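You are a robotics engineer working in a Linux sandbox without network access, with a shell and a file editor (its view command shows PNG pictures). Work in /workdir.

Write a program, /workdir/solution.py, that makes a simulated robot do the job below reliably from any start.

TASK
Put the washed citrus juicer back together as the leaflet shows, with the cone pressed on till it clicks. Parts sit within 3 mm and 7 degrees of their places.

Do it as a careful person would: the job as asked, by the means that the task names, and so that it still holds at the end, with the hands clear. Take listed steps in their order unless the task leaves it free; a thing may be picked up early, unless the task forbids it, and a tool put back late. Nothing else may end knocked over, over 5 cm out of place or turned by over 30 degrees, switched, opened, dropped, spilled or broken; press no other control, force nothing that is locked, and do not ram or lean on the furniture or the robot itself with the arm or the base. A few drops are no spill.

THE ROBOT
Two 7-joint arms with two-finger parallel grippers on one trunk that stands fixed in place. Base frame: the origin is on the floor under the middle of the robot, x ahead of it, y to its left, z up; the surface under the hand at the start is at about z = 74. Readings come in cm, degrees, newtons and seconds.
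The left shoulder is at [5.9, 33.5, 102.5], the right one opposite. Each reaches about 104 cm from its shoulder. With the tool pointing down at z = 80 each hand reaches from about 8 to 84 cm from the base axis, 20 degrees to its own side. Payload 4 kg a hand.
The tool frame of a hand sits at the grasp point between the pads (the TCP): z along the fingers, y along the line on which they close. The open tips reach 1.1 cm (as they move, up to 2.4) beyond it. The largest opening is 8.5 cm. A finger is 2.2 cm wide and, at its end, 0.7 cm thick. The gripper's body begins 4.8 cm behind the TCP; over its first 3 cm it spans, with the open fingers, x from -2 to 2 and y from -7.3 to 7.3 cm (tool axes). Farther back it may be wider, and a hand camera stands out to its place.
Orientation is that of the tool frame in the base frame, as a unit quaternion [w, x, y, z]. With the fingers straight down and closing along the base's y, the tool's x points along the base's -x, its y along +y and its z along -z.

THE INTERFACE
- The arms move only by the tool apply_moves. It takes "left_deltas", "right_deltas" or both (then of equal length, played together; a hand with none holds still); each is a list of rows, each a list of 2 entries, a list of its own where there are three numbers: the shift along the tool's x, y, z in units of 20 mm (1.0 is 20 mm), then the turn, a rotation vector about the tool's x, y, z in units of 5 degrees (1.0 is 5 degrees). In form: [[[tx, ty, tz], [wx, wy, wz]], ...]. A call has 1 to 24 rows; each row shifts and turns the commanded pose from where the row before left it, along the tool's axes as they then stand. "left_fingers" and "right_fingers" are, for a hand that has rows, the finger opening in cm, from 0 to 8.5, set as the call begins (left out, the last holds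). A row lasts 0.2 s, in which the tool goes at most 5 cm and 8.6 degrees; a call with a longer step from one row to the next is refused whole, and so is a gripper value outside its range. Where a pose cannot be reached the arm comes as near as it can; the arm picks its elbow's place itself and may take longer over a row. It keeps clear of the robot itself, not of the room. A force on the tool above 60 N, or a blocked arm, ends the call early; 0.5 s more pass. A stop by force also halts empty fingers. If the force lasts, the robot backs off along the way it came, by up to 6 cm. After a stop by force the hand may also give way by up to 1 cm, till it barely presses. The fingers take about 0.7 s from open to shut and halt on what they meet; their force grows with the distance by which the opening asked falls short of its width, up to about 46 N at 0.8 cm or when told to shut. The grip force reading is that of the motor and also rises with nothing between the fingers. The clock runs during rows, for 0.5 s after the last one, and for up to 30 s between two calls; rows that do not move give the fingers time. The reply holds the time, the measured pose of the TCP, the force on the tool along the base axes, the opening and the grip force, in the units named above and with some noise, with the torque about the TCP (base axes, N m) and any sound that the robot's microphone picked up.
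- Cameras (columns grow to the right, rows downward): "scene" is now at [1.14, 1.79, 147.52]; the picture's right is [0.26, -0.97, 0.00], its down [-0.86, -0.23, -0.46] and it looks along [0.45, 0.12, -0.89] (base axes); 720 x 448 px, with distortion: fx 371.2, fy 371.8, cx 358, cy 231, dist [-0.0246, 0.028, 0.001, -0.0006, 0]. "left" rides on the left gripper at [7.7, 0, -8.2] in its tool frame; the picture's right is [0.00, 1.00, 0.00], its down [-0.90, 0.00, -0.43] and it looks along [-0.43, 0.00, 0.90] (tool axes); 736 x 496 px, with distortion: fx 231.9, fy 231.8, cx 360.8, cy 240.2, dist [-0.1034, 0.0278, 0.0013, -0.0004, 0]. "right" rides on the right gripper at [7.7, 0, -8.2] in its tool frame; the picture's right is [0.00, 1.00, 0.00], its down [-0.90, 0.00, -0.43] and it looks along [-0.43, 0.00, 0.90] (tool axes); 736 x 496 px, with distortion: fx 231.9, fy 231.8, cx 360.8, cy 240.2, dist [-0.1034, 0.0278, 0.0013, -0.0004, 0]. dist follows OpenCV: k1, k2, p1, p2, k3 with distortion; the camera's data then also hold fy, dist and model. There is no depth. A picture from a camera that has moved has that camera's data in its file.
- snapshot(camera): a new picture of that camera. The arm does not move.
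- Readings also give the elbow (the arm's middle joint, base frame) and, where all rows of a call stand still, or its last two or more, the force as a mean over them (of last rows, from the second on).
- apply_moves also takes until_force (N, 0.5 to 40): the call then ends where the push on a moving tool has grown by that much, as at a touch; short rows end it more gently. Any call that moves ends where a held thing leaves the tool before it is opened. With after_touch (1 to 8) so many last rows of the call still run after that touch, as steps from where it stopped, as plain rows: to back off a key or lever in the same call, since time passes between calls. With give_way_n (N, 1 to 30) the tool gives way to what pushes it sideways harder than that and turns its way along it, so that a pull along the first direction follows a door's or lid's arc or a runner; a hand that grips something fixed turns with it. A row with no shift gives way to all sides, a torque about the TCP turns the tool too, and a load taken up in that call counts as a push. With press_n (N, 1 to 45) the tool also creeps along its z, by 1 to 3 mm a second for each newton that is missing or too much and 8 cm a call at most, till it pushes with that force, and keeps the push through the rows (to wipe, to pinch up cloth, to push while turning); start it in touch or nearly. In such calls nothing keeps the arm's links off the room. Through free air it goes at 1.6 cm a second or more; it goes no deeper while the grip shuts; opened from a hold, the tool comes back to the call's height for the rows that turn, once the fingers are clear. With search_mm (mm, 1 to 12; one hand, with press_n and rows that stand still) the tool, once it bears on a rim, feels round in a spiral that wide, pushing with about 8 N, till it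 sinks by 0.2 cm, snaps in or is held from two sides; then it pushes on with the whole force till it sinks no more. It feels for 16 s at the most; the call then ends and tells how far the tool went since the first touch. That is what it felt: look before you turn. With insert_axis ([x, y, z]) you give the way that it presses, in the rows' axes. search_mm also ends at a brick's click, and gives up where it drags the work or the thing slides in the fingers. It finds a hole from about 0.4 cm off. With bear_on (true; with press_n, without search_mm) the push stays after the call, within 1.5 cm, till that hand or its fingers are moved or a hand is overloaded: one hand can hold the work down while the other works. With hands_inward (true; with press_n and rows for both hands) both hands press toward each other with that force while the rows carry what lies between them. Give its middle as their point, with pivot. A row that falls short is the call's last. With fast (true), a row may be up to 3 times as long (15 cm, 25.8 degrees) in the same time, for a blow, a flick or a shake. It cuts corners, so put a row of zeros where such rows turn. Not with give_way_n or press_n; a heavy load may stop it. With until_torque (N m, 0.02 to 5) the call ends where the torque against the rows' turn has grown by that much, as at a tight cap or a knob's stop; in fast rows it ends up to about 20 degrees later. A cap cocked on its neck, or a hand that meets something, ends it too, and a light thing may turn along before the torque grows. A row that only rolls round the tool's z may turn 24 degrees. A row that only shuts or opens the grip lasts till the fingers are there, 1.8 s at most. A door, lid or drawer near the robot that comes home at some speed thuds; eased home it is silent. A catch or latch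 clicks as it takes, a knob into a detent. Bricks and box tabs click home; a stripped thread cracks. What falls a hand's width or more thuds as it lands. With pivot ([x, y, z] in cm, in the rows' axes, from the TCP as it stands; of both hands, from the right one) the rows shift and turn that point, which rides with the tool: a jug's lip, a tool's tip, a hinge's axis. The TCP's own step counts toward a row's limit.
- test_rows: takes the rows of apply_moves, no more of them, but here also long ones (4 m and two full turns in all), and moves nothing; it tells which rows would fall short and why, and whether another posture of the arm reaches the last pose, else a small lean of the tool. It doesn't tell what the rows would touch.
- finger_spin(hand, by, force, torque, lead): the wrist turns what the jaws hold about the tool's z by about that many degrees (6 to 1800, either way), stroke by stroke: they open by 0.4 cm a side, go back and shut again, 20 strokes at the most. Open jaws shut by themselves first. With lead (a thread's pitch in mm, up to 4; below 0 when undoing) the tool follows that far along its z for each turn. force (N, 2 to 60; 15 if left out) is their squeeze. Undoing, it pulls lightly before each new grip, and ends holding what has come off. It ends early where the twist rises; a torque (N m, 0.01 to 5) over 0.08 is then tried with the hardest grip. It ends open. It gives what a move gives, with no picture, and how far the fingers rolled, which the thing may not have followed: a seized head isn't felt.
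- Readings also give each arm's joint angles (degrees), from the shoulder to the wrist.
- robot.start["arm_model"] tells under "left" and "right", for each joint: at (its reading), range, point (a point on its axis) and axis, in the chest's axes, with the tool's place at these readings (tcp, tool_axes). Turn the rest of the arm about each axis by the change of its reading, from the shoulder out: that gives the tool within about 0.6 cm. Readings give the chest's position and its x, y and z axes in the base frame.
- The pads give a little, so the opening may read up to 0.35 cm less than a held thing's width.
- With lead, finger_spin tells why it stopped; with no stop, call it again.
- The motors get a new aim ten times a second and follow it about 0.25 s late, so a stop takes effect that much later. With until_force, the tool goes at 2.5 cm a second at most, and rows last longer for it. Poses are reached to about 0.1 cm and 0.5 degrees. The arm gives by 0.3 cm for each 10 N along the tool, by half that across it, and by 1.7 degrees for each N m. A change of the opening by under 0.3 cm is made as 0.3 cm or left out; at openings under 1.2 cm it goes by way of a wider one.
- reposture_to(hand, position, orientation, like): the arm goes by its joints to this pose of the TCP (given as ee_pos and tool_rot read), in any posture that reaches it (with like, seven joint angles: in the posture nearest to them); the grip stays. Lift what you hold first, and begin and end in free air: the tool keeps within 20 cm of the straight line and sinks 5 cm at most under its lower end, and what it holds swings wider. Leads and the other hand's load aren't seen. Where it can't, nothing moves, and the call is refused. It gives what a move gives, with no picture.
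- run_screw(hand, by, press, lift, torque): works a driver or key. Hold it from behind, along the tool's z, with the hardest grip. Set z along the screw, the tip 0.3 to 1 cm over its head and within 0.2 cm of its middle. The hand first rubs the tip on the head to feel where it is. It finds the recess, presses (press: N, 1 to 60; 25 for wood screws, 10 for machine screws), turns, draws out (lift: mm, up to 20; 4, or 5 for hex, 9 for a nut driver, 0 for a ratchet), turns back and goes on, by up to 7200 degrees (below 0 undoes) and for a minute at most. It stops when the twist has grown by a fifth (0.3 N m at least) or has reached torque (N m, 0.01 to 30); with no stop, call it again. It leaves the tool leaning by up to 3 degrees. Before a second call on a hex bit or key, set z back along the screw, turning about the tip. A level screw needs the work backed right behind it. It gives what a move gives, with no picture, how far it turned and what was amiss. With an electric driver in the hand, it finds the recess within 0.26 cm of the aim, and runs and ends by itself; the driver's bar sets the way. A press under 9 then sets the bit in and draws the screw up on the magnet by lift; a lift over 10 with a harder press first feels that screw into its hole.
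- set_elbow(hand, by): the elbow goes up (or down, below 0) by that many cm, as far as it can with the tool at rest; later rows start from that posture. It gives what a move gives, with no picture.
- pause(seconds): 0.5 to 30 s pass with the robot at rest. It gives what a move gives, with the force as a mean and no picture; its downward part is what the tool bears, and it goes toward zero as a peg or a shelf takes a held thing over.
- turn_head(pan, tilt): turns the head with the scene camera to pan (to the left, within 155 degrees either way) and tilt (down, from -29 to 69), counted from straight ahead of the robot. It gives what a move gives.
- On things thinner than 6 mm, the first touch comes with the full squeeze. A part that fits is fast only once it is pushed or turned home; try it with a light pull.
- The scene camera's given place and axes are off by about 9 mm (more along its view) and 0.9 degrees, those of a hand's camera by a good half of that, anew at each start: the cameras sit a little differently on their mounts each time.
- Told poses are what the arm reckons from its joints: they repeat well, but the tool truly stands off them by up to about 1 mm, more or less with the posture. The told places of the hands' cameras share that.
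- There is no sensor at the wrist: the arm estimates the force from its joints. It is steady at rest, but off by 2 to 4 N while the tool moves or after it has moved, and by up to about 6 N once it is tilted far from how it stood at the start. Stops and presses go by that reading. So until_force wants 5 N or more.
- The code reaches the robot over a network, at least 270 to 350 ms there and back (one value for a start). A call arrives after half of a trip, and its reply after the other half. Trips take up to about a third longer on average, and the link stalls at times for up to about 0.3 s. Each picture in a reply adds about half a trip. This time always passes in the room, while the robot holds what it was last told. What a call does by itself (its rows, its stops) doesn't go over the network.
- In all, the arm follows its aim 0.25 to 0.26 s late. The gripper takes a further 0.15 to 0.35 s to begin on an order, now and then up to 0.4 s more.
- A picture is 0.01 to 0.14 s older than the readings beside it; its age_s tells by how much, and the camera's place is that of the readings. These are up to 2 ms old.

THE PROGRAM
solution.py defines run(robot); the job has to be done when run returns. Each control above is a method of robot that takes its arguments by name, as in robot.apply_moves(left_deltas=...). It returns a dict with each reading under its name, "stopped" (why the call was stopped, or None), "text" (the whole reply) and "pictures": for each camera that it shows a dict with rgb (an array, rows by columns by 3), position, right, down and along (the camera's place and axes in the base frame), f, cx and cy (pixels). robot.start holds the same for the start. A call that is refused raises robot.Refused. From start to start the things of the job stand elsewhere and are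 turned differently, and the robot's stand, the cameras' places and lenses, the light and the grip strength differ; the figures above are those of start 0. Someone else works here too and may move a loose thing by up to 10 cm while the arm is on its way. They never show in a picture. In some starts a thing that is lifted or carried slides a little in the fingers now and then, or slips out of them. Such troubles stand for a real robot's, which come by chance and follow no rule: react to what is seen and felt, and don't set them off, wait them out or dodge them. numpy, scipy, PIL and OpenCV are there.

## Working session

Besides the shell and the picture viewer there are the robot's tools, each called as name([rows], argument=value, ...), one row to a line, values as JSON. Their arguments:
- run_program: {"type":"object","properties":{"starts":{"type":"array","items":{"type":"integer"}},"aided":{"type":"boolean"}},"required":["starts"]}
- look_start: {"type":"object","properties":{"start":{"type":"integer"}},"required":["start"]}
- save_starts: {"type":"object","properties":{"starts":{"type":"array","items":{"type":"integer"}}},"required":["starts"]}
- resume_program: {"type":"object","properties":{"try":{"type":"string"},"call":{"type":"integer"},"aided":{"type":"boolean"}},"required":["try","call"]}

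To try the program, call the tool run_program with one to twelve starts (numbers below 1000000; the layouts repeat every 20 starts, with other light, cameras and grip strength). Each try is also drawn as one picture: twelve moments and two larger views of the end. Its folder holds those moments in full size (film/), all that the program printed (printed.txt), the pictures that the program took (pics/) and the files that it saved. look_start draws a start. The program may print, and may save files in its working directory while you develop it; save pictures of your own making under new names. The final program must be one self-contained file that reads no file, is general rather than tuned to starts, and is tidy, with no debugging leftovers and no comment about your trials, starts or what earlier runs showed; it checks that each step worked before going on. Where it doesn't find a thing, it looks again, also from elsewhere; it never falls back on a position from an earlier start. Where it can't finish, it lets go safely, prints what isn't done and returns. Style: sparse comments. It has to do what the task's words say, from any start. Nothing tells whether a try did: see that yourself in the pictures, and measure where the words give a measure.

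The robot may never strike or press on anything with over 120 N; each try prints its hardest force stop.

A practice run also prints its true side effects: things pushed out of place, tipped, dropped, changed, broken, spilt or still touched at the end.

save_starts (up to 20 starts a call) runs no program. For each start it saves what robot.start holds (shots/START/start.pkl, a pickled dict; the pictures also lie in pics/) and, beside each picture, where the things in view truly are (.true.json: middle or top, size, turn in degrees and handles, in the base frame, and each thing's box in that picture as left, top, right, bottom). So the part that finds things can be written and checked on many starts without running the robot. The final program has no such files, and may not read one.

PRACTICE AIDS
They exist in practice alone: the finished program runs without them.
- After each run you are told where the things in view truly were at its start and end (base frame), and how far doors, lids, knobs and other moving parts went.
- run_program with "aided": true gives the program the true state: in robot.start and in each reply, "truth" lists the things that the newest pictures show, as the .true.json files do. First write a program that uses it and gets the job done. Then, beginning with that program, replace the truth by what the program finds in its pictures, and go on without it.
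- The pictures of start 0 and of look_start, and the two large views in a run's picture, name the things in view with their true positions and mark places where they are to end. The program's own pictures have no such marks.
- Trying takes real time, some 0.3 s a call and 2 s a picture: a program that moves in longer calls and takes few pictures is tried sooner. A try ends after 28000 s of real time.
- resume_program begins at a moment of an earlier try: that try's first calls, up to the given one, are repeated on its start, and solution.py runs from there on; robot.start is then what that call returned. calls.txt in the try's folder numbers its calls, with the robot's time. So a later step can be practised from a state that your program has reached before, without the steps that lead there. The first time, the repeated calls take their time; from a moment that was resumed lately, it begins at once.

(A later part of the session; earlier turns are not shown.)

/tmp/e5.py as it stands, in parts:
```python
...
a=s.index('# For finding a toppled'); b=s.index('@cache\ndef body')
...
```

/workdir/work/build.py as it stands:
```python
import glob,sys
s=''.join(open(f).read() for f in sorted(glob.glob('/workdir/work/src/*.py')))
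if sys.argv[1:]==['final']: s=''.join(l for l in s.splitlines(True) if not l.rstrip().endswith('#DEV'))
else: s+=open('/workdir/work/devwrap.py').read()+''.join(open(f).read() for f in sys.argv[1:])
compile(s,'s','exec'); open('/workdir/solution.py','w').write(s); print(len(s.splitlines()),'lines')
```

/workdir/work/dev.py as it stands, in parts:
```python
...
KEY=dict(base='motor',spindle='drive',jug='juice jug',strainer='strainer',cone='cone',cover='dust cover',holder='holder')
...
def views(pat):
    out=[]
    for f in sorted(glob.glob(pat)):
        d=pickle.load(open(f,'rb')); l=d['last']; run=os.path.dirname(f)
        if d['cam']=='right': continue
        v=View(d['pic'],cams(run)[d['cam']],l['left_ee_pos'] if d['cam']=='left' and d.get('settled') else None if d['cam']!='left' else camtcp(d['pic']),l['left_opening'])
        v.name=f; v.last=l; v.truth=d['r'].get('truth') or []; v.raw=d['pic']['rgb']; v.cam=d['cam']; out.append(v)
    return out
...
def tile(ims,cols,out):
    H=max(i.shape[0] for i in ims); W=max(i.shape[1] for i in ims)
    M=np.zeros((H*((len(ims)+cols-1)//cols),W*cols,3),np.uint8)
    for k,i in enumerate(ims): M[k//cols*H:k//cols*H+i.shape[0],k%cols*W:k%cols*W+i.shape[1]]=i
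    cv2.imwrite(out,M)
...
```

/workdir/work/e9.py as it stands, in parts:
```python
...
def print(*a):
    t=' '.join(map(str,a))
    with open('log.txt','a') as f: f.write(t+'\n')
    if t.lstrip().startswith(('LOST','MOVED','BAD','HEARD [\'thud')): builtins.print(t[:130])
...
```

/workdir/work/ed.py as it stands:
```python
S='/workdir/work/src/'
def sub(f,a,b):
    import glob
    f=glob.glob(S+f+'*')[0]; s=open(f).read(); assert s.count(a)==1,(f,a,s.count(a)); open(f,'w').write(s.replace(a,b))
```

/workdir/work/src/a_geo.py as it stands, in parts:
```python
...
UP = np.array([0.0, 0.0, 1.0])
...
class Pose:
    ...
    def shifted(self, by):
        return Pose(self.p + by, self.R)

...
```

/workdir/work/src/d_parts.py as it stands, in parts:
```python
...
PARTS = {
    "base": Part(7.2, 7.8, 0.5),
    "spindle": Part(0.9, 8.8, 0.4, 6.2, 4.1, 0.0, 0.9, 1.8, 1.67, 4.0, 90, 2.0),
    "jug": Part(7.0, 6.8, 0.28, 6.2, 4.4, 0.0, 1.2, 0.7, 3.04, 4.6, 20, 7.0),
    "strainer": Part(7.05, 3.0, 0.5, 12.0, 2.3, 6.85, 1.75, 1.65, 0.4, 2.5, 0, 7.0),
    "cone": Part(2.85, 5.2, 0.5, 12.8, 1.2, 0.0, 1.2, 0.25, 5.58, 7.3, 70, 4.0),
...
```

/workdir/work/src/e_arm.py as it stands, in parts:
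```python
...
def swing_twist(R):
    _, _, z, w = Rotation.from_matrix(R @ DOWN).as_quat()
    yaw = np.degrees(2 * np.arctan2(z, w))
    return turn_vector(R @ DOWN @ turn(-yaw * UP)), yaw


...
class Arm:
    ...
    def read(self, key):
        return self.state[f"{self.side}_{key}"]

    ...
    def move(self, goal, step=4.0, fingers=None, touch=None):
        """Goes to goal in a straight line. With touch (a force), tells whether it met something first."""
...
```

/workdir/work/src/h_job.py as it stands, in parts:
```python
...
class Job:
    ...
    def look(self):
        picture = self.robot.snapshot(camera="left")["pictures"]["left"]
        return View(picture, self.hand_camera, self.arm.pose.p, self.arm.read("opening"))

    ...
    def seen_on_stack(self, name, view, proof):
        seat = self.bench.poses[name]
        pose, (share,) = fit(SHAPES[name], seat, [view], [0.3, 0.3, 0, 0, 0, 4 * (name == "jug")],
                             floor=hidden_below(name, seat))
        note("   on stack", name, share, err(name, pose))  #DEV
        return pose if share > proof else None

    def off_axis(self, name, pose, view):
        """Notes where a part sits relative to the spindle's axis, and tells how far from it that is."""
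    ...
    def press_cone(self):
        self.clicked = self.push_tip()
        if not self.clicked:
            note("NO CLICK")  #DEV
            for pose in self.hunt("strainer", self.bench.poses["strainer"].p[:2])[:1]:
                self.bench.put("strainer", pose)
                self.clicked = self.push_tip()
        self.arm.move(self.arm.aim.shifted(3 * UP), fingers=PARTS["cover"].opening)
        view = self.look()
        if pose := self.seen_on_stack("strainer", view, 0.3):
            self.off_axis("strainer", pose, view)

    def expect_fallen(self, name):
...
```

```bash
cd /workdir && python work/t22.py '017*' '020*' 2>&1 | tail -32; for r in runs/020_*; do grep -E " off |held cover|stack strainer" $r/log.txt | cut -c1-170; echo; done
```

```text
spindle  prior  n=16 fwd/left mean [-0.01  0.01] sd [0.08 0.06]  x/y mean [0.02 0.01] sd [0.08 0.06]
spindle  held   n=16 fwd/left mean [0.01 0.  ] sd [0.12 0.06]  x/y mean [ 0. -0.] sd [0.12 0.06]
spindle  stack  n=16 fwd/left mean [-0.04 -0.01] sd [0.07 0.07]  x/y mean [0.05 0.02] sd [0.08 0.05]
spindle  aim    n=16 fwd/left mean [-0.05 -0.01] sd [0.13 0.06]  x/y mean [0.05 0.02] sd [0.13 0.06]
spindle  sink   n=16 fwd/left mean [-0.01  0.  ] sd [0.07 0.05]  x/y mean [ 0.01 -0.01] sd [0.07 0.05]
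spindle  final  n=16 fwd/left mean [0. 0.] sd [0.04 0.04]  x/y mean [ 0.01 -0.01] sd [0.03 0.04]
jug      prior  n=17 fwd/left mean [ 0.03 -0.03] sd [0.1  0.04]  x/y mean [-0.02  0.02] sd [0.1  0.04]
jug      held   n=17 fwd/left mean [ 0.01 -0.03] sd [0.05 0.04]  x/y mean [-0.01  0.04] sd [0.05 0.03]
jug      stack  n=17 fwd/left mean [ 0.02 -0.03] sd [0.1  0.06]  x/y mean [0.   0.03] sd [0.1  0.06]
jug      aim    n=17 fwd/left mean [0.01 0.  ] sd [0.08 0.05]  x/y mean [ 0.01 -0.01] sd [0.08 0.05]
jug      sink   n=17 fwd/left mean [-0.01  0.01] sd [0.04 0.03]  x/y mean [ 0.02 -0.02] sd [0.03 0.03]
jug      final  n=17 fwd/left mean [-0.02  0.01] sd [0.07 0.08]  x/y mean [ 0.02 -0.04] sd [0.06 0.08]
strainer prior  n=17 fwd/left mean [-0.07 -0.06] sd [0.09 0.04]  x/y mean [0.06 0.02] sd [0.1  0.06]
strainer held   n=17 fwd/left mean [ 0.02 -0.02] sd [0.05 0.03]  x/y mean [-0.01  0.01] sd [0.06 0.04]
strainer stack  n=17 fwd/left mean [-0.  0.] sd [0.05 0.05]  x/y mean [ 0.01 -0.01] sd [0.05 0.05]
strainer aim    n=17 fwd/left mean [-0.02  0.03] sd [0.05 0.05]  x/y mean [ 0.02 -0.02] sd [0.06 0.05]
strainer sink   n=17 fwd/left mean [-0.03 -0.01] sd [0.04 0.04]  x/y mean [ 0.04 -0.01] sd [0.04 0.04]
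strainer final  n=17 fwd/left mean [-0.03  0.01] sd [0.06 0.06]  x/y mean [ 0.03 -0.03] sd [0.06 0.06]
cone     prior  n=16 fwd/left mean [-0.02  0.  ] sd [0.03 0.04]  x/y mean [ 0.01 -0.01] sd [0.04 0.04]
cone     held   n=16 fwd/left mean [-0.01 -0.  ] sd [0.03 0.03]  x/y mean [ 0. -0.] sd [0.02 0.04]
cone     stack  n=16 fwd/left mean [ 0.01 -0.  ] sd [0.04 0.05]  x/y mean [0.   0.01] sd [0.04 0.05]
cone     aim    n=16 fwd/left mean [ 0.01 -0.  ] sd [0.06 0.04]  x/y mean [0.   0.01] sd [0.05 0.05]
cone     sink   n=16 fwd/left mean [-0.05  0.01] sd [0.05 0.05]  x/y mean [ 0.03 -0.03] sd [0.04 0.05]
cone     final  n=16 fwd/left mean [-0.03 -0.02] sd [0.05 0.07]  x/y mean [ 0.04 -0.01] sd [0.05 0.07]
cover    prior  n=16 fwd/left mean [ 0.01 -0.05] sd [0.05 0.05]  x/y mean [0.01 0.04] sd [0.04 0.06]
cover    held   n=16 fwd/left mean [ 0.07 -0.07] sd [0.05 0.05]  x/y mean [-0.03  0.1 ] sd [0.03 0.06]
cover    stack  n=16 fwd/left mean [ 0.04 -0.03] sd [0.04 0.07]  x/y mean [-0.02  0.05] sd [0.05 0.06]
cover    aim    n=16 fwd/left mean [-0.03  0.04] sd [0.06 0.06]  x/y mean [ 0.01 -0.05] sd [0.05 0.07]
cover    sink   n=16 fwd/left mean [-0.02  0.  ] sd [0.06 0.04]  x/y mean [ 0.02 -0.01] sd [0.06 0.03]
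cover    final  n=16 fwd/left mean [-0.17 -0.05] sd [0.1 0.1]  x/y mean [ 0.16 -0.04] sd [0.09 0.12]

 36 275.9    off jug [0.02 -0.10]
 41 317.6    on stack strainer 0.82 e[0.05 0.08 0.00]t0.0/0
 41 317.6    off strainer [0.03 -0.07]
 45 342.7    stack strainer 0.67 e[0.01 0.07 0.09]t0.0/0 shift [-0.04 -0.02 0.09]
 47 373.4    on stack strainer 0.52 e[0.05 0.07 0.00]t0.0/0
 47 373.4    off strainer [-0.08 -0.01]
 51 395.9    held cover 0.75 e[0.03 0.14 -0.04]t0.5/1 0.71 e[0.03 0.15 -0.06]t0.4/1 prior e[0.11 0.06 0.17]t0.5/1
 51 395.9    stack strainer 0.98 e[0.05 0.07 0.02]t0.0/0 shift [-0.01 -0.00 0.02]
 52 409.6    held cover 0.57 e[0.01 0.11 0.13]t1.0/0 0.59 e[0.10 0.04 -0.48]t7.8/0 prior e[-0.03 0.14 0.42]t0.6/0
 53 414.4    off cover [0.11 -0.10]

 36 272.1    off jug [-0.31 -0.14]
 36 272.1 MISSED jug the jug sits off the axis
 41 309.8    off jug [-0.05 -0.09]
 46 350.1    on stack strainer 0.68 e[-0.10 -0.02 0.00]t0.0/0
 46 350.1    off strainer [0.02 -0.10]
 50 375.4    stack strainer 0.89 e[-0.05 -0.07 0.01]t0.0/0 shift [0.04 -0.05 0.01]
 52 405.3    on stack strainer 0.44 e[-0.09 -0.06 0.00]t0.0/0
 52 405.3    off strainer [-0.08 0.02]
 56 426.0    held cover 0.54 e[0.00 0.03 0.06]t1.1/1 0.60 e[0.01 0.04 0.09]t2.0/1 prior e[-0.01 0.04 -0.08]t0.2/1
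 56 426.0    stack strainer 0.97 e[-0.08 -0.05 0.01]t0.0/0 shift [0.01 0.00 0.01]
 57 443.4    off cover [0.05 -0.11]

 25 194.0    off jug [0.06 -0.01]
 38 283.4    on stack strainer 0.85 e[0.04 -0.04 0.00]t0.0/0
 38 283.4    off strainer [0.03 0.05]
 42 308.9    stack strainer 0.90 e[0.02 0.02 0.03]t0.0/0 shift [-0.02 0.06 0.03]
 44 336.9    on stack strainer 0.52 e[0.04 -0.00 0.00]t0.0/0
 44 336.9    off strainer [-0.09 0.05]
 48 361.8    held cover 0.74 e[-0.04 0.12 -0.11]t0.7/1 0.71 e[-0.05 0.13 -0.12]t0.7/1 prior e[0.02 0.07 -0.02]t0.6/1
 48 361.8    stack strainer 0.97 e[0.05 0.08 0.01]t0.0/0 shift [0.00 0.08 0.01]
 49 380.0    off cover [0.12 0.00]


 36 281.8    off jug [-0.03 -0.13]
 41 326.2    on stack strainer 0.72 e[-0.02 -0.09 0.00]t0.0/0
 41 326.2    off strainer [-0.12 -0.17]
 41 326.2 MISSED strainer the strainer sits off the axis
 46 360.9    on stack strainer 0.75 e[-0.03 -0.08 0.00]t0.0/0
 46 360.9    off strainer [-0.06 -0.08]
 50 385.8    stack strainer 0.77 e[-0.09 -0.09 0.04]t0.0/0 shift [-0.05 -0.02 0.04]
 52 413.7    on stack strainer 0.52 e[-0.11 -0.10 0.00]t0.0/0
 52 413.7    off strainer [-0.15 0.04]
 56 436.2    held cover 0.59 e[-0.02 -0.01 -0.01]t0.3/2 0.60 e[-0.03 0.02 -0.08]t0.6/2 prior e[-0.01 -0.11 0.08]t0.4/2
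 56 436.2    stack strainer 1.00 e[-0.11 -0.16 0.02]t0.0/0 shift [0.01 -0.06 0.02]
 57 455.0    off cover [0.08 -0.14]
```

```bash
cd /workdir && cp -r work/src work/src_v2 && cat > /tmp/e1.py <<'EOF'
exec(open('/workdir/work/ed.py').read())
sub('h','''        self.arm.move(self.arm.aim.shifted(3 * UP), fingers=PARTS["cover"].opening)
        view = self.look()
        if pose := self.seen_on_stack("strainer", view, 0.3):
            self.off_axis("strainer", pose, view)
''','')
EOF
python /tmp/e1.py && python work/build.py
```

```text
1241 lines
```

run_program(starts=[60,61,62,63,64,65,66,67,68,69,70,71], aided=true)

```text
start 60: the program ran to its end; ended at 345 s after 179 calls; force stops 0; side effects: none; picture: runs/021_start60/film.png
truly, at the start (base frame, cm): juicer motor base middle [46.3, 17.5, 77.9], turned -95.0 degrees; drive spindle middle [30.4, 25.8, 78.8], turned -85.0 degrees; juice jug middle [38.9, -18.1, 77.4], turned -88.0 degrees; pulp strainer middle [43.0, 37.1, 75.5], turned 1.0 degrees; dust cover middle [54.5, -0.4, 77.8], turned 89.0 degrees; reamer cone middle [45.4, 51.0, 76.6], turned 75.0 degrees; spindle holder middle [30.4, 25.8, 75.0], turned -85.0 degrees; ice pack middle [39.5, -36.5, 75.1], turned -90.0 degrees; leaflet middle [79.0, 18.2, 87.3], turned -90.0 degrees
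truly, at the end (base frame, cm): juicer motor base middle [46.3, 17.5, 77.9], turned -95.0 degrees; drive spindle middle [46.4, 17.5, 84.6], turned -95.0 degrees; juice jug middle [46.3, 16.1, 83.6], turned -90.0 degrees; pulp strainer middle [46.3, 17.5, 87.5], turned 2.0 degrees; dust cover middle [46.3, 17.4, 91.2], turned 89.0 degrees; reamer cone middle [46.4, 17.5, 89.3], turned 75.0 degrees; dressing pot middle [40.5, -46.0, 76.0], turned -90.0 degrees; spindle holder middle [30.4, 25.8, 75.0], turned -85.0 degrees; short divider middle [52.3, -45.0, 77.4], turned -90.0 degrees; ice pack middle [39.5, -36.5, 75.1], turned -90.0 degrees; long divider middle [56.4, -45.0, 77.4], turned -90.0 degrees; peg rack middle [54.5, -45.0, 75.5], turned -90.0 degrees; lunch box middle [49.5, -65.5, 77.0], turned -90.0 degrees
HUNT spindle
MISSED strainer the strainer sits off the axis

start 61: the program ran to its end; ended at 277 s after 144 calls; force stops 0; side effects: none; picture: runs/021_start61/film.png
truly, at the start (base frame, cm): juicer motor base middle [46.7, 21.8, 77.9], turned 7.0 degrees; drive spindle middle [28.4, 36.6, 78.8], turned -87.0 degrees; juice jug middle [30.4, -15.1, 77.4], turned -100.0 degrees; pulp strainer middle [47.2, 42.0, 75.5], turned 51.0 degrees; dust cover middle [47.5, -1.4, 77.8], turned 0.0 degrees; reamer cone middle [31.2, 49.1, 76.6], turned -153.0 degrees; leaflet middle [73.0, 12.5, 87.3], turned -87.0 degrees; spindle holder middle [28.4, 36.6, 75.0], turned -87.0 degrees; ice pack middle [34.5, -36.5, 75.1], turned -90.0 degrees
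truly, at the end (base frame, cm): juicer motor base middle [46.7, 21.8, 77.9], turned 7.0 degrees; drive spindle middle [46.7, 21.8, 84.6], turned -54.0 degrees; juice jug middle [46.7, 20.3, 83.6], turned -90.0 degrees; pulp strainer middle [46.7, 21.8, 87.5], turned 60.0 degrees; dust cover middle [46.7, 21.8, 91.2], turned 1.0 degrees; reamer cone middle [46.7, 21.8, 89.3], turned -153.0 degrees; dressing pot middle [35.5, -46.0, 76.0], turned -90.0 degrees; short divider middle [47.3, -45.0, 77.4], turned -90.0 degrees; long divider middle [51.4, -45.0, 77.4], turned -90.0 degrees; ice pack middle [34.5, -36.5, 75.1], turned -90.0 degrees; spindle holder middle [28.4, 36.6, 75.0], turned -87.0 degrees; peg rack middle [49.5, -45.0, 75.5], turned -90.0 degrees; lunch box middle [44.5, -65.5, 77.0], turned -90.0 degrees
TOUCHED strainer [0.05 0.16 3.84]
AGAIN strainer

start 62: the program ran to its end; ended at 285 s after 147 calls; force stops 0; side effects: none; picture: runs/021_start62/film.png
truly, at the start (base frame, cm): juicer motor base middle [51.0, 19.6, 77.9], turned -79.0 degrees; drive spindle middle [26.2, 29.0, 78.8], turned -117.0 degrees; juice jug middle [32.8, -10.7, 77.4], turned 168.0 degrees; pulp strainer middle [57.9, 40.4, 75.5], turned 3.0 degrees; dust cover middle [52.6, -7.0, 77.8], turned -180.0 degrees; reamer cone middle [34.1, 43.1, 76.6], turned -108.0 degrees; ice pack middle [34.5, -36.5, 75.1], turned -90.0 degrees; long divider middle [51.4, -45.0, 77.4], turned -90.0 degrees; short divider middle [47.3, -45.0, 77.4], turned -90.0 degrees; spindle holder middle [26.2, 29.0, 75.0], turned -117.0 degrees; leaflet middle [72.6, 8.2, 87.3], turned -90.0 degrees; peg rack middle [49.5, -45.0, 75.5], turned -90.0 degrees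; dressing pot middle [35.5, -46.0, 76.0], turned -90.0 degrees
truly, at the end (base frame, cm): juicer motor base middle [51.0, 19.6, 77.9], turned -79.0 degrees; drive spindle middle [51.0, 19.6, 84.6], turned -135.0 degrees; juice jug middle [51.0, 18.2, 83.6], turned -90.0 degrees; pulp strainer middle [51.0, 19.6, 87.5], turned 4.0 degrees; dust cover middle [51.1, 19.7, 91.2], turned -179.0 degrees; reamer cone middle [51.0, 19.6, 89.3], turned -111.0 degrees; dressing pot middle [35.5, -46.0, 76.0], turned -90.0 degrees; short divider middle [47.3, -45.0, 77.4], turned -90.0 degrees; long divider middle [51.4, -45.0, 77.4], turned -90.0 degrees; ice pack middle [34.5, -36.5, 75.1], turned -90.0 degrees; spindle holder middle [26.2, 29.0, 75.0], turned -117.0 degrees; peg rack middle [49.5, -45.0, 75.5], turned -90.0 degrees; lunch box middle [44.5, -65.5, 77.0], turned -90.0 degrees
AGAIN strainer

start 63: the program ran to its end; ended at 269 s after 138 calls; force stops 0; side effects: none; picture: runs/021_start63/film.png
truly, at the start (base frame, cm): juicer motor base middle [55.2, 9.0, 77.9], turned 106.0 degrees; drive spindle middle [37.7, 22.7, 78.8], turned -101.0 degrees; juice jug middle [36.5, 5.9, 77.4], turned 91.0 degrees; pulp strainer middle [56.6, 34.4, 75.5], turned -62.0 degrees; dust cover middle [51.6, -14.8, 77.8], turned 72.0 degrees; reamer cone middle [38.7, 36.5, 76.6], turned 93.0 degrees; spindle holder middle [37.7, 22.7, 75.0], turned -101.0 degrees; ice pack middle [39.5, -46.5, 75.1], turned -90.0 degrees; leaflet middle [81.1, 4.7, 87.3], turned -95.0 degrees
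truly, at the end (base frame, cm): juicer motor base middle [55.2, 9.0, 77.9], turned 106.0 degrees; juice jug middle [55.3, 7.6, 83.6], turned -90.0 degrees; pulp strainer middle [55.3, 9.0, 87.5], turned -61.0 degrees; dust cover middle [55.3, 9.1, 91.2], turned 72.0 degrees; reamer cone middle [55.3, 9.0, 89.3], turned 93.0 degrees; ice pack middle [39.5, -46.5, 75.1], turned -90.0 degrees; spindle holder middle [37.7, 22.7, 75.0], turned -101.0 degrees; dressing pot middle [40.5, -56.0, 76.0], turned -90.0 degrees; short divider middle [52.3, -55.0, 77.4], turned -90.0 degrees; long divider middle [56.4, -55.0, 77.4], turned -90.0 degrees; peg rack middle [54.5, -55.0, 75.5], turned -90.0 degrees

start 64: the program ran to its end; ended at 290 s after 147 calls; force stops 0; side effects: none; picture: runs/021_start64/film.png
truly, at the start (base frame, cm): juicer motor base middle [35.5, 11.0, 77.9], turned -76.0 degrees; drive spindle middle [29.2, 29.4, 78.8], turned -87.0 degrees; juice jug middle [34.0, -9.0, 77.4], turned 90.0 degrees; pulp strainer middle [51.1, 30.9, 75.5], turned -28.0 degrees; dust cover middle [53.7, -13.1, 77.8], turned 95.0 degrees; reamer cone middle [27.9, 46.3, 76.6], turned 39.0 degrees; spindle holder middle [29.2, 29.4, 75.0], turned -87.0 degrees; ice pack middle [34.5, -41.5, 75.1], turned -90.0 degrees; short divider middle [47.3, -50.0, 77.4], turned -90.0 degrees; long divider middle [51.4, -50.0, 77.4], turned -90.0 degrees; leaflet middle [73.7, 13.9, 87.3], turned -89.0 degrees; peg rack middle [49.5, -50.0, 75.5], turned -90.0 degrees; dressing pot middle [35.5, -51.0, 76.0], turned -90.0 degrees
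truly, at the end (base frame, cm): juicer motor base middle [35.4, 11.1, 77.9], turned -80.0 degrees; drive spindle middle [35.4, 11.1, 84.6], turned -142.0 degrees; juice jug middle [35.4, 9.8, 83.6], turned -90.0 degrees; pulp strainer middle [35.4, 11.2, 87.5], turned -28.0 degrees; dust cover middle [35.4, 11.3, 91.2], turned 95.0 degrees; reamer cone middle [35.4, 11.1, 89.3], turned 40.0 degrees; dressing pot middle [35.5, -51.0, 76.0], turned -90.0 degrees; short divider middle [47.3, -50.0, 77.4], turned -90.0 degrees; ice pack middle [34.5, -41.5, 75.1], turned -90.0 degrees; spindle holder middle [29.2, 29.4, 75.0], turned -87.0 degrees; long divider middle [51.4, -50.0, 77.4], turned -90.0 degrees; peg rack middle [49.5, -50.0, 75.5], turned -90.0 degrees; lunch box middle [44.5, -70.5, 77.0], turned -90.0 degrees
FEEL spindle 0.09

start 65: the program ran to its end; ended at 279 s after 144 calls; force stops 0; side effects: none; picture: runs/021_start65/film.png
truly, at the start (base frame, cm): juicer motor base middle [44.6, 8.4, 77.9], turned 151.0 degrees; drive spindle middle [42.0, 23.9, 78.8], turned -126.0 degrees; juice jug middle [36.5, -12.5, 77.4], turned 3.0 degrees; pulp strainer middle [56.5, 30.3, 75.5], turned -103.0 degrees; dust cover middle [58.4, -12.4, 77.8], turned -89.0 degrees; reamer cone middle [29.6, 31.8, 76.6], turned -81.0 degrees; spindle holder middle [42.0, 23.9, 75.0], turned -126.0 degrees; ice pack middle [39.5, -46.5, 75.1], turned -90.0 degrees; leaflet middle [77.5, 13.9, 87.3], turned -90.0 degrees; short divider middle [52.3, -55.0, 77.4], turned -90.0 degrees; long divider middle [56.4, -55.0, 77.4], turned -90.0 degrees
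truly, at the end (base frame, cm): juicer motor base middle [44.6, 8.4, 77.9], turned 151.0 degrees; juice jug middle [44.6, 7.0, 83.6], turned -90.0 degrees; pulp strainer middle [44.6, 8.3, 87.5], turned -101.0 degrees; dust cover middle [44.7, 8.3, 91.2], turned -89.0 degrees; reamer cone middle [44.6, 8.4, 89.3], turned -80.0 degrees; ice pack middle [39.5, -46.5, 75.1], turned -90.0 degrees; spindle holder middle [42.0, 23.9, 75.0], turned -126.0 degrees; dressing pot middle [40.5, -56.0, 76.0], turned -90.0 degrees; short divider middle [52.3, -55.0, 77.4], turned -90.0 degrees; long divider middle [56.4, -55.0, 77.4], turned -90.0 degrees; peg rack middle [54.5, -55.0, 75.5], turned -90.0 degrees
AGAIN cone

start 66: the program ran to its end; ended at 318 s after 153 calls; force stops 0; side effects: none; picture: runs/021_start66/film.png
truly, at the start (base frame, cm): juicer motor base middle [49.2, 11.5, 77.9], turned -180.0 degrees; drive spindle middle [28.4, 17.5, 78.8], turned -76.0 degrees; juice jug middle [28.3, -17.7, 77.4], turned -87.0 degrees; pulp strainer middle [44.1, 32.3, 75.5], turned 160.0 degrees; dust cover middle [47.1, -12.6, 77.8], turned 26.0 degrees; reamer cone middle [26.7, 32.7, 76.6], turned 57.0 degrees; leaflet middle [71.6, -2.7, 87.3], turned -88.0 degrees; spindle holder middle [28.4, 17.5, 75.0], turned -76.0 degrees; ice pack middle [34.5, -46.5, 75.1], turned -90.0 degrees; short divider middle [47.3, -55.0, 77.4], turned -90.0 degrees; long divider middle [51.4, -55.0, 77.4], turned -90.0 degrees; peg rack middle [49.5, -55.0, 75.5], turned -90.0 degrees; dressing pot middle [35.5, -56.0, 76.0], turned -90.0 degrees
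truly, at the end (base frame, cm): juicer motor base middle [49.3, 11.5, 77.9], turned -180.0 degrees; drive spindle middle [49.4, 11.7, 84.6], turned -120.0 degrees; juice jug middle [49.2, 10.1, 83.6], turned -97.0 degrees; pulp strainer middle [49.3, 11.5, 88.1], turned 160.0 degrees; dust cover middle [47.1, -12.6, 77.8], turned 26.0 degrees; reamer cone middle [26.8, 32.8, 76.6], turned 56.0 degrees; ice pack middle [34.5, -46.5, 75.1], turned -90.0 degrees; dressing pot middle [35.5, -56.0, 76.0], turned -90.0 degrees; short divider middle [47.3, -55.0, 77.4], turned -90.0 degrees; long divider middle [51.4, -55.0, 77.4], turned -90.0 degrees; spindle holder middle [28.4, 17.5, 75.0], turned -76.0 degrees; peg rack middle [49.5, -55.0, 75.5], turned -90.0 degrees; lunch box middle [44.5, -75.5, 77.0], turned -90.0 degrees
MOVED stack
MOVED stack
HUNT strainer
SEARCH strainer
MOVED stack
MOVED stack
MOVED stack
MOVED stack
Stopped: the juicer was not found again.
Not in place: cone, cover.
The cone was not heard to click.

start 67: the program ran to its end; ended at 304 s after 156 calls; force stops 0; side effects: none; picture: runs/021_start67/film.png
truly, at the start (base frame, cm): juicer motor base middle [47.2, 14.6, 77.9], turned 9.0 degrees; drive spindle middle [27.3, 16.1, 78.8], turned -63.0 degrees; juice jug middle [32.4, -14.2, 77.4], turned 104.0 degrees; pulp strainer middle [43.0, 38.7, 75.5], turned 9.0 degrees; dust cover middle [55.4, -8.0, 77.8], turned -92.0 degrees; reamer cone middle [26.4, 43.2, 76.6], turned 124.0 degrees; leaflet middle [74.6, 21.9, 87.3], turned -89.0 degrees; spindle holder middle [27.3, 16.1, 75.0], turned -63.0 degrees; ice pack middle [34.5, -41.5, 75.1], turned -90.0 degrees
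truly, at the end (base frame, cm): juicer motor base middle [47.2, 14.6, 77.9], turned 9.0 degrees; drive spindle middle [47.2, 14.6, 84.6], turned -106.0 degrees; juice jug middle [47.1, 13.3, 83.6], turned -90.0 degrees; pulp strainer middle [47.1, 14.5, 87.5], turned 10.0 degrees; dust cover middle [47.2, 14.5, 91.2], turned -92.0 degrees; reamer cone middle [47.2, 14.6, 89.3], turned 124.0 degrees; dressing pot middle [35.5, -51.0, 76.0], turned -90.0 degrees; short divider middle [47.3, -50.0, 77.4], turned -90.0 degrees; ice pack middle [34.5, -41.5, 75.1], turned -90.0 degrees; long divider middle [51.4, -50.0, 77.4], turned -90.0 degrees; spindle holder middle [27.3, 16.1, 75.0], turned -63.0 degrees; peg rack middle [49.5, -50.0, 75.5], turned -90.0 degrees; lunch box middle [44.5, -70.5, 77.0], turned -90.0 degrees
AGAIN jug
MISSED strainer the strainer did not go down to its seat

start 68: the program ran to its end; ended at 276 s after 140 calls; force stops 0; side effects: none; picture: runs/021_start68/film.png
truly, at the start (base frame, cm): juicer motor base middle [47.7, 17.0, 77.9], turned -90.0 degrees; drive spindle middle [35.7, 28.2, 78.8], turned -95.0 degrees; juice jug middle [34.2, -7.5, 77.4], turned -80.0 degrees; pulp strainer middle [42.6, 43.3, 75.5], turned -36.0 degrees; dust cover middle [54.4, -15.6, 77.8], turned -160.0 degrees; reamer cone middle [28.8, 13.9, 76.6], turned -38.0 degrees; leaflet middle [67.9, 21.1, 87.3], turned -87.0 degrees; spindle holder middle [35.7, 28.2, 75.0], turned -95.0 degrees; ice pack middle [34.5, -36.5, 75.1], turned -90.0 degrees; short divider middle [47.3, -45.0, 77.4], turned -90.0 degrees; long divider middle [51.4, -45.0, 77.4], turned -90.0 degrees; dressing pot middle [35.5, -46.0, 76.0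], turned -90.0 degrees
truly, at the end (base frame, cm): juicer motor base middle [47.7, 17.0, 77.9], turned -90.0 degrees; drive spindle middle [47.7, 17.0, 84.6], turned -145.0 degrees; juice jug middle [47.7, 15.6, 83.6], turned -90.0 degrees; pulp strainer middle [47.7, 17.0, 87.5], turned -36.0 degrees; dust cover middle [47.8, 17.0, 91.2], turned -150.0 degrees; reamer cone middle [47.7, 17.0, 89.3], turned -37.0 degrees; dressing pot middle [35.5, -46.0, 76.0], turned -90.0 degrees; short divider middle [47.3, -45.0, 77.4], turned -90.0 degrees; spindle holder middle [35.7, 28.2, 75.0], turned -95.0 degrees; long divider middle [51.4, -45.0, 77.4], turned -90.0 degrees; ice pack middle [34.5, -36.5, 75.1], turned -90.0 degrees; peg rack middle [49.5, -45.0, 75.5], turned -90.0 degrees; lunch box middle [44.5, -65.5, 77.0], turned -90.0 degrees; leaflet middle [67.9, 21.1, 87.3], turned -87.0 degrees

start 69: the program ran to its end; ended at 276 s after 141 calls; force stops 0; side effects: none; picture: runs/021_start69/film.png
truly, at the start (base frame, cm): juicer motor base middle [44.9, 12.5, 77.9], turned -89.0 degrees; drive spindle middle [35.0, 25.0, 78.8], turned -81.0 degrees; juice jug middle [30.9, -7.0, 77.4], turned 86.0 degrees; pulp strainer middle [31.9, 40.1, 75.5], turned 84.0 degrees; dust cover middle [47.7, -6.4, 77.8], turned -81.0 degrees; reamer cone middle [27.9, 14.8, 76.6], turned 156.0 degrees; spindle holder middle [35.0, 25.0, 75.0], turned -81.0 degrees; leaflet middle [72.8, 9.1, 87.3], turned -76.0 degrees; ice pack middle [34.5, -41.5, 75.1], turned -90.0 degrees
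truly, at the end (base frame, cm): juicer motor base middle [52.0, 9.6, 77.9], turned -87.0 degrees; drive spindle middle [52.0, 9.6, 84.6], turned -89.0 degrees; juice jug middle [52.4, 8.3, 83.6], turned -75.0 degrees; pulp strainer middle [52.0, 9.5, 87.5], turned 84.0 degrees; dust cover middle [52.1, 9.5, 91.2], turned -81.0 degrees; reamer cone middle [52.0, 9.6, 89.3], turned 156.0 degrees; dressing pot middle [35.5, -51.0, 76.0], turned -90.0 degrees; short divider middle [47.3, -50.0, 77.4], turned -90.0 degrees; spindle holder middle [35.0, 25.0, 75.0], turned -81.0 degrees; ice pack middle [34.5, -41.5, 75.1], turned -90.0 degrees; long divider middle [51.4, -50.0, 77.4], turned -90.0 degrees; peg rack middle [49.5, -50.0, 75.5], turned -90.0 degrees; lunch box middle [44.5, -70.5, 77.0], turned -90.0 degrees
MOVED base

start 70: the program ran to its end; ended at 323 s after 163 calls; force stops 0; side effects: none; picture: runs/021_start70/film.png
truly, at the start (base frame, cm): juicer motor base middle [52.0, 20.0, 77.9], turned -113.0 degrees; drive spindle middle [37.0, 24.3, 78.8], turned -58.0 degrees; juice jug middle [36.8, -2.6, 77.4], turned -111.0 degrees; pulp strainer middle [54.5, 39.3, 75.5], turned 173.0 degrees; dust cover middle [57.9, -10.1, 77.8], turned -90.0 degrees; reamer cone middle [31.7, 34.8, 76.6], turned 51.0 degrees; spindle holder middle [37.0, 24.3, 75.0], turned -58.0 degrees; leaflet middle [79.0, 13.3, 87.3], turned -98.0 degrees; ice pack middle [39.5, -41.5, 75.1], turned -90.0 degrees
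truly, at the end (base frame, cm): juicer motor base middle [52.0, 20.0, 77.9], turned -113.0 degrees; drive spindle middle [52.0, 20.0, 84.6], turned -52.0 degrees; juice jug middle [52.0, 18.6, 83.6], turned -90.0 degrees; pulp strainer middle [52.1, 19.9, 87.5], turned 173.0 degrees; dust cover middle [52.1, 19.8, 91.2], turned -70.0 degrees; reamer cone middle [52.0, 20.0, 89.3], turned 51.0 degrees; dressing pot middle [40.5, -51.0, 76.0], turned -90.0 degrees; spindle holder middle [37.0, 24.3, 75.0], turned -58.0 degrees; ice pack middle [39.5, -41.5, 75.1], turned -90.0 degrees; short divider middle [52.3, -50.0, 77.4], turned -90.0 degrees; long divider middle [56.4, -50.0, 77.4], turned -90.0 degrees; peg rack middle [54.5, -50.0, 75.5], turned -90.0 degrees; lunch box middle [49.5, -70.5, 77.0], turned -90.0 degrees
AGAIN jug
DROPPED jug [34.70 -10.24 87.26] 
TOUCHED strainer [0.14 0.34 4.84]
AGAIN strainer

start 71: the program ran to its end; ended at 286 s after 147 calls; force stops 0; side effects: none; picture: runs/021_start71/film.png
truly, at the start (base frame, cm): juicer motor base middle [54.8, 5.7, 77.9], turned -85.0 degrees; drive spindle middle [36.5, 25.4, 78.8], turned -112.0 degrees; juice jug middle [39.4, -15.9, 77.4], turned -128.0 degrees; pulp strainer middle [55.7, 32.4, 75.5], turned -82.0 degrees; dust cover middle [34.6, 9.7, 77.8], turned -180.0 degrees; reamer cone middle [42.0, 38.4, 76.6], turned 70.0 degrees; spindle holder middle [36.5, 25.4, 75.0], turned -112.0 degrees
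truly, at the end (base frame, cm): juicer motor base middle [54.8, 5.7, 77.9], turned -85.0 degrees; juice jug middle [54.9, 4.4, 83.6], turned -84.0 degrees; pulp strainer middle [54.8, 5.7, 87.5], turned -83.0 degrees; dust cover middle [54.7, 5.7, 91.2], turned 174.0 degrees; reamer cone middle [54.8, 5.7, 89.3], turned 70.0 degrees; ice pack middle [39.5, -46.5, 75.1], turned -90.0 degrees; spindle holder middle [36.5, 25.4, 75.0], turned -112.0 degrees; dressing pot middle [40.5, -56.0, 76.0], turned -90.0 degrees; short divider middle [52.3, -55.0, 77.4], turned -90.0 degrees; long divider middle [56.4, -55.0, 77.4], turned -90.0 degrees; peg rack middle [54.5, -55.0, 75.5], turned -90.0 degrees
DROPPED cover [34.58 9.72 102.11] snapthud
```

```bash
cd /workdir; python work/res.py '021*'; cut -c1-190 runs/021_start66/log.txt | sed -n 8,75p
```

```text
021_start60 spi 0.10 hex+0 | jug 0.05 | str 0.00 | con 0.10 | cov 0.10 snap
021_start61 spi 0.00 hex-1 | jug 0.15 | str 0.00 | con 0.00 | cov 0.00 snap
021_start62 spi 0.00 hex+4 | jug 0.05 | str 0.00 | con 0.00 | cov 0.14 snap
021_start63 spi 0.10 hex+0 | jug 0.11 | str 0.10 | con 0.10 | cov 0.14 snap
021_start64 spi 0.00 hex-2 | jug 0.05 | str 0.10 | con 0.00 | cov 0.20 snap
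021_start65 spi 0.00 hex+3 | jug 0.05 | str 0.10 | con 0.00 | cov 0.14 snap
021_start66 spi 0.22 t3 hex+0 | jug 0.09 | str 0.00 dz0.6 t5 | con 21.12 dz8.8 t20 | cov 24.20 dz-13.4 NOSNAP
021_start67 spi 0.00 hex+5 | jug 0.11 | str 0.14 | con 0.00 | cov 0.10 snap
021_start68 spi 0.00 hex+5 | jug 0.05 | str 0.00 | con 0.00 | cov 0.10 snap
021_start69 spi 0.00 hex-2 | jug 0.05 | str 0.10 | con 0.00 | cov 0.14 snap
021_start70 spi 0.00 hex+1 | jug 0.05 | str 0.14 | con 0.00 | cov 0.22 snap
021_start71 spi 0.00 hex+0 | jug 0.06 | str 0.00 | con 0.00 | cov 0.10 snap
  3  20.4    spot base 0.39 e[0.51 -0.29 0.00]t0.0/0
  4  24.8    spot base 1.02 e[0.45 0.53 0.00]t0.0/0
  5  28.9    spot base 1.00 e[-0.37 0.36 0.00]t0.0/0
  5  28.9 calibrated [0.30 -0.22 0.82 -0.73 0.21 0.36] [0.99 0.94 0.91 0.98] e[0.05 -0.00 0.00]t0.0/0
  5  28.9    spot strainer 0.96 e[-0.10 0.03 0.00]t0.0/0
  5  28.9    spot cover 0.44 e[0.15 -0.04 0.05]t0.0/0
  5  28.9    spot spindle 0.77 e[-0.06 -0.03 0.00]t0.0/0
  5  28.9    spot strainer 0.94 e[-0.09 -0.00 0.00]t0.0/0
  5  28.9    spot spindle 0.54 e[0.35 0.03 0.00]t0.0/0
  5  28.9    spot strainer 0.97 e[-0.08 0.05 0.00]t0.0/0
  5  28.9    spot cover 0.55 e[0.06 -0.08 0.05]t0.0/0
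  5  28.9    spot spindle 0.97 e[0.04 -0.07 0.00]t0.0/0
  5  28.9    spot cover 0.41 e[0.03 0.35 0.05]t0.0/0
  5  28.9    plan spindle 1.04 [-23.07 36.67 50.91 203.58] lean 20.00
  6  39.1    spot spindle 0.94 e[0.00 0.02 0.00]t0.0/0
  6  39.1    spot cone 0.94 e[-0.07 0.08 0.00]t0.0/0
  6  39.1    plan spindle 0.87 [-22.96 36.60 50.88 203.49] lean 20.00
  7  46.6    track spindle 0.70 e[0.11 0.04 0.06]t0.2/0
  8  51.5    track spindle 0.74 e[0.13 0.03 0.02]t0.3/0
  8  53.7    shut spindle 1.68
  9  58.6    held spindle 0.67 e[0.06 0.01 0.02]t0.5/0 0.70 e[-0.04 0.09 0.03]t2.5/0 prior e[0.07 0.02 0.06]t0.3/0
  9  58.6    stack base 0.89 e[0.15 -0.05 -0.01]t0.0/0 shift [0.10 -0.05 -0.01]
  9  66.3    sink True 0.01 [0.02 0.02] [-1.20 0.90 1.80]
  9  67.5    twist -24.00 0.01 139.60 stopped in row 2 (left hand): the torque
  9  69.0    twist 5.00 0.00 144.64 None
 10  73.9    on stack spindle 0.76 e[-0.01 0.11 0.00]t0.0/0
 10  73.9 check spindle
 10  73.9    plan jug 0.11 [-64.96 56.43 50.25 207.55] lean 0.00
 11  77.6    spot jug 0.87 e[0.04 0.02 0.00]t0.0/0
 11  77.6    spot cover 0.74 e[0.09 0.20 0.05]t0.0/0
 11  77.6    plan jug 0.07 [-65.83 55.22 49.21 209.04] lean 0.00
 12  85.2    track jug 0.80 e[0.10 0.02 0.01]t0.2/0
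 13  90.1    track jug 0.70 e[0.12 0.04 0.00]t0.1/0
 13  92.4    shut jug 3.07
 14  99.3    held jug 0.65 e[0.10 0.07 0.08]t0.2/0 0.65 e[0.10 0.07 0.08]t0.2/0 prior e[0.09 0.08 0.09]t0.1/0
 14  99.3    stack base 1.00 e[0.07 0.05 0.01]t0.0/0 shift [-0.02 0.04 0.01]
 14 115.7    sink True 0.02 [-0.00 -0.02] [-1.70 0.50 1.30]
 15 120.0    on stack jug 0.52 e[0.05 0.08 0.00]t0.0/0
 15 120.0 check jug
 15 120.0    on stack spindle 0.59 e[-0.01 0.11 0.00]t0.0/0
 15 120.0    off jug [-0.05 0.02]
 15 120.0    plan strainer 0.06 [-11.97 37.16 34.31 171.97] lean 0.00
 16 124.0    spot strainer 0.93 e[-0.09 0.11 0.00]t0.0/0
 16 124.0    spot cone 0.86 e[-0.14 0.14 0.00]t0.0/0
 16 124.0    plan strainer 0.02 [-11.89 37.13 34.30 171.89] lean 0.00
 17 131.9    track strainer 0.96 e[-0.04 0.05 -0.00]t0.8/0
 18 136.8    track strainer 0.95 e[-0.04 0.07 0.00]t0.6/0
 18 139.0    shut strainer 0.41
 19 144.1    held strainer 0.79 e[0.08 0.03 -0.05]t0.3/1 0.79 e[0.08 0.02 -0.05]t0.3/1 prior e[0.19 0.02 -0.02]t0.5/1
 19 144.1    stack base 0.64 e[0.05 0.00 -0.01]t0.0/0 shift [-0.04 -0.01 -0.01]
 19 157.4    sink True -0.08 [0.04 -0.02] [-1.40 0.00 1.90]
 20 161.6    on stack strainer 0.22 e[0.06 0.10 -0.60]t0.0/5
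 21 165.2    on stack strainer 0.54 e[0.07 0.15 -0.60]t0.0/5
 21 165.2 check strainer
 21 165.2    on stack spindle 0.16 e[0.04 -0.14 0.00]t0.0/3
 21 165.2    off strainer [0.00 0.00]
 21 165.2    plan cone 4.21 [-4.67 31.76 44.88 176.59] lean 20.00
 22 169.7    spot cone 0.89 e[0.01 0.04 0.00]t0.0/0
 22 169.7    plan cone 3.78 [-4.82 31.92 44.99 176.68] lean 20.00
 23 178.0    track cone 0.85 e[0.07 0.02 0.02]t0.0/0
 24 182.9    track cone 0.77 e[0.12 0.03 0.10]t0.4/0
 24 185.6    shut cone 5.57
 25 191.9    held cone 0.76 e[0.07 -0.03 0.06]t0.2/0 0.80 e[0.08 -0.03 0.06]t2.3/0 prior e[0.03 -0.01 -0.02]t0.2/0
 25 191.9    stack strainer 0.33 e[-0.05 0.00 -0.56]t0.0/5 shift [-0.13 -0.14 0.04]
 25 191.9    spot strainer 0.32 e[0.18 0.03 -0.60]t0.0/5
 25 191.9 MOVED stack
 26 194.6    held cone 0.75 e[0.08 0.01 0.07]t0.7/0 0.76 e[0.08 0.01 0.07]t2.2/0 prior e[0.07 0.01 0.06]t0.3/0
 26 194.6    stack strainer 0.22 e[0.14 -0.16 -0.59]t0.0/5 shift [-0.04 -0.19 0.01]
```

```bash
cd /workdir && ls runs/021_start66 | head -50; sed -n 68,92p runs/021_start66/calls.txt | cut -c1-260; python - <<'EOF'
exec(open('/workdir/work/dev.py').read())
vs=views('runs/021_start66/snap_19*')+views('runs/021_start66/snap_2[01]*')
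for v in vs:
    print(v.name, v.hand.p, swing_twist(v.hand.R), v.last['left_opening'])
    for t in v.truth:
        if any(w in t['name'] for w in KEY.values()): print('   ',t['name'],t['centre'],t['yaw'],t['tilt'])
tile([cv2.resize((255*(np.asarray(v.raw)/255)**.7).astype(np.uint8)[...,::-1],None,fx=1,fy=1) for v in vs],2,'/tmp/a.png')
EOF
```

```text
calls.txt
film
film.png
log.txt
mount.npy
pics
printed.txt
snap_01_survey.pkl
snap_02_calibrate.pkl
snap_03_calibrate.pkl
snap_04_calibrate.pkl
snap_05_calibrate.pkl
snap_06_reach_for.pkl
snap_07_reach_for.pkl
snap_08_reach_for.pkl
snap_09_line_up.pkl
snap_10_check.pkl
snap_11_reach_for.pkl
snap_12_reach_for.pkl
snap_13_reach_for.pkl
snap_14_line_up.pkl
snap_15_check.pkl
snap_16_reach_for.pkl
snap_17_reach_for.pkl
snap_18_reach_for.pkl
snap_19_line_up.pkl
snap_20_check.pkl
snap_21_check.pkl
snap_22_reach_for.pkl
snap_23_reach_for.pkl
snap_24_reach_for.pkl
snap_25_line_up.pkl
snap_26_line_up.pkl
snap_27_hunt.pkl
snap_28_hunt.pkl
snap_29_hunt.pkl
snap_30_hunt.pkl
snap_31_guesses.pkl
snap_32_line_up.pkl
snap_33_line_up.pkl
snap_34_hunt.pkl
snap_35_hunt.pkl
snap_36_hunt.pkl
snap_37_hunt.pkl
snap_38_line_up.pkl
snap_39_line_up.pkl
snap_40_hunt.pkl
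snap_41_hunt.pkl
snap_42_hunt.pkl
snap_43_hunt.pkl
68 137.1 s snapshot
69 139.0 s apply_moves
70 141.8 s apply_moves
71 144.1 s apply_moves
72 144.4 s snapshot
73 146.8 s apply_moves
74 148.3 s apply_moves
75 149.7 s apply_moves
76 151.4 s apply_moves
77 152.8 s apply_moves
78 154.3 s apply_moves
79 155.7 s apply_moves
80 157.4 s apply_moves
81 158.9 s apply_moves
82 160.3 s apply_moves
83 161.6 s apply_moves
84 161.9 s snapshot
85 165.2 s apply_moves
86 165.5 s snapshot
87 169.7 s apply_moves
88 170.1 s snapshot
89 171.9 s apply_moves
90 178.0 s apply_moves
91 178.3 s snapshot
92 180.0 s apply_moves
runs/021_start66/snap_19_line_up.pkl [43.54 11.34 94.9 ] (array([-0.32,  0.19,  0.  ]), np.float64(159.9412683694618)) 0.41
    juicer motor base [49.2, 11.5, 77.9] -180.0 0
    drive spindle [49.3, 11.4, 84.6] -120.0 0
    juice jug [49.2, 10.1, 83.6] -90.0 0
    pulp strainer [45.8, 17.7, 92.3] 161.0 1
    dust cover [47.1, -12.6, 77.8] 26.0 0
    reamer cone [26.7, 32.7, 76.6] 57.0 0
    spindle holder [28.4, 17.5, 75.0] -76.0 0
runs/021_start66/snap_20_check.pkl [46.87  5.12 93.15] (array([-0.1 ,  0.18, -0.  ]), np.float64(159.43199842648082)) 1.8
    juicer motor base [49.3, 11.5, 77.9] -180.0 0
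    drive spindle [49.4, 11.7, 84.6] -120.0 3
    juice jug [49.2, 10.1, 83.6] -97.0 0
    pulp strainer [49.3, 11.5, 88.1] 160.0 5
    dust cover [47.1, -12.6, 77.8] 26.0 0
    reamer cone [26.7, 32.7, 76.6] 57.0 0
    spindle holder [28.4, 17.5, 75.0] -76.0 0
runs/021_start66/snap_21_check.pkl [46.85  5.09 93.12] (array([-0.06,  0.01, -0.  ]), np.float64(85.41070093870167)) 1.8
    juicer motor base [49.3, 11.5, 77.9] -180.0 0
    drive spindle [49.4, 11.7, 84.6] -120.0 3
    juice jug [49.2, 10.1, 83.6] -97.0 0
    pulp strainer [49.3, 11.5, 88.1] 160.0 5
    dust cover [47.1, -12.6, 77.8] 26.0 0
    reamer cone [26.7, 32.7, 76.6] 57.0 0
    spindle holder [28.4, 17.5, 75.0] -76.0 0
```

View /tmp/a.png

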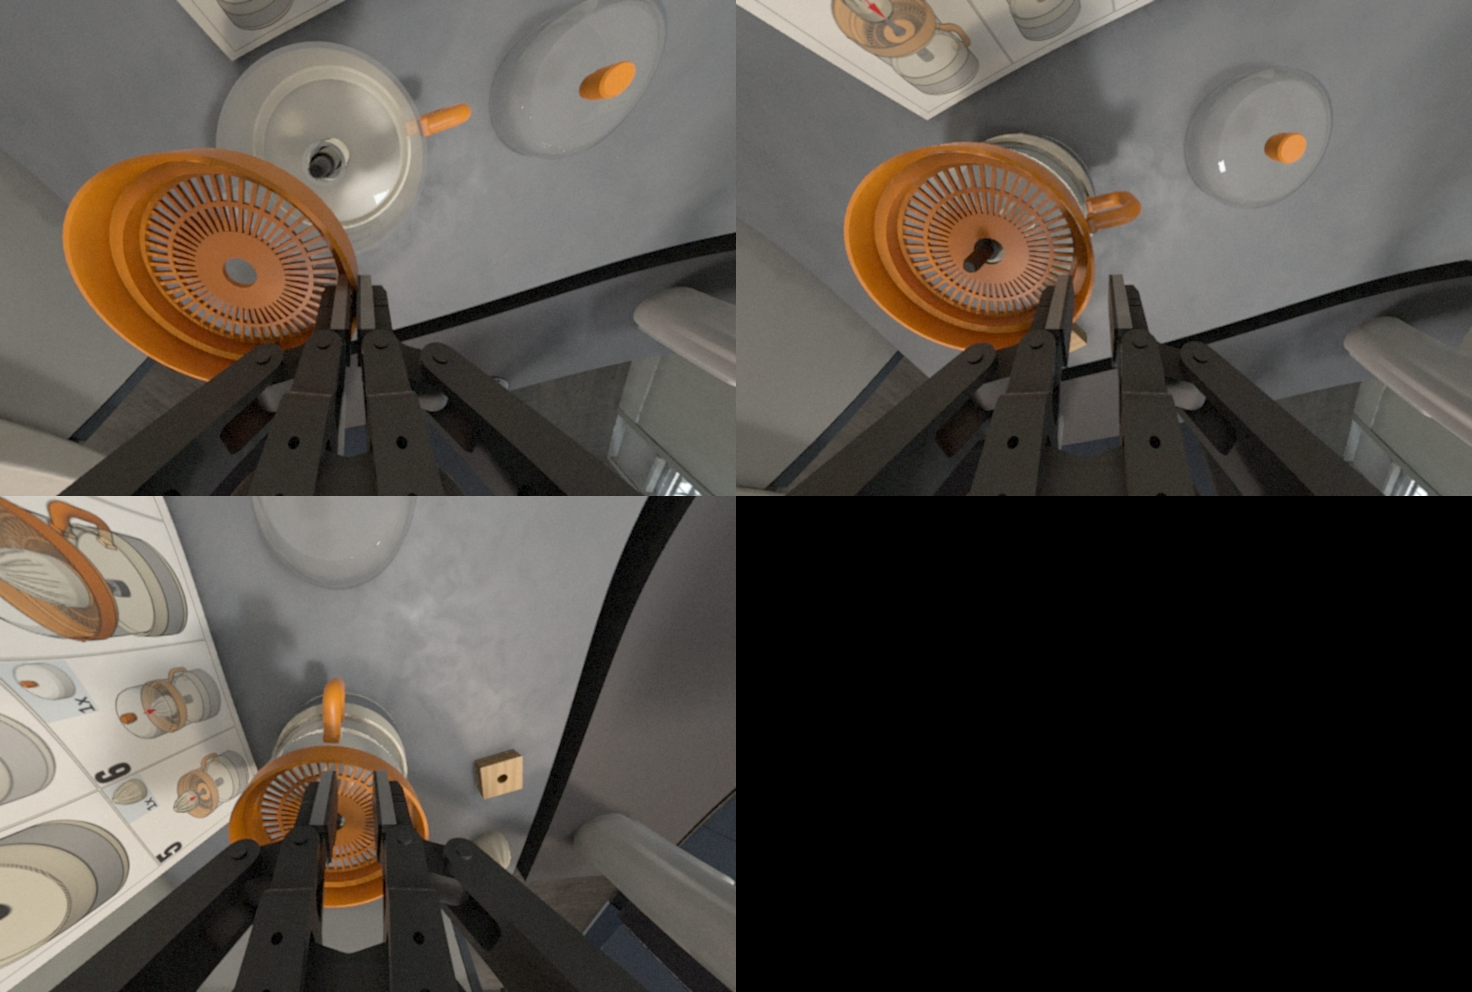

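```bash
cd /workdir && cat > solution.py <<'EOF'
import numpy as np
def show(robot, tag, r):
    s = robot.snapshot(camera="left")
    print(tag, r.get("left_ee_pos"), r.get("left_opening"), r.get("left_wrist_force"), r.get("left_moment"), r.get("stopped"), r.get("heard"))
    for t in s["truth"]:
        if any(w in t["name"] for w in ("motor", "drive", "juice jug", "strainer")):
            print("   ", t["name"][:10], t["centre"], t["yaw"], t["tilt"], end=";")
    print()
def run(robot):
    S = [[0, 0, 0], [0, 0, 0]]
    show(robot, "start", robot.start)
    show(robot, "open", robot.apply_moves(left_deltas=[S], left_fingers=1.8))
    show(robot, "wait", robot.pause(seconds=1))
    for k in range(3):
        show(robot, "rise", robot.apply_moves(left_deltas=[[[0, 0, -0.4], [0, 0, 0]], S]))
EOF
```

```text
(no output)
```

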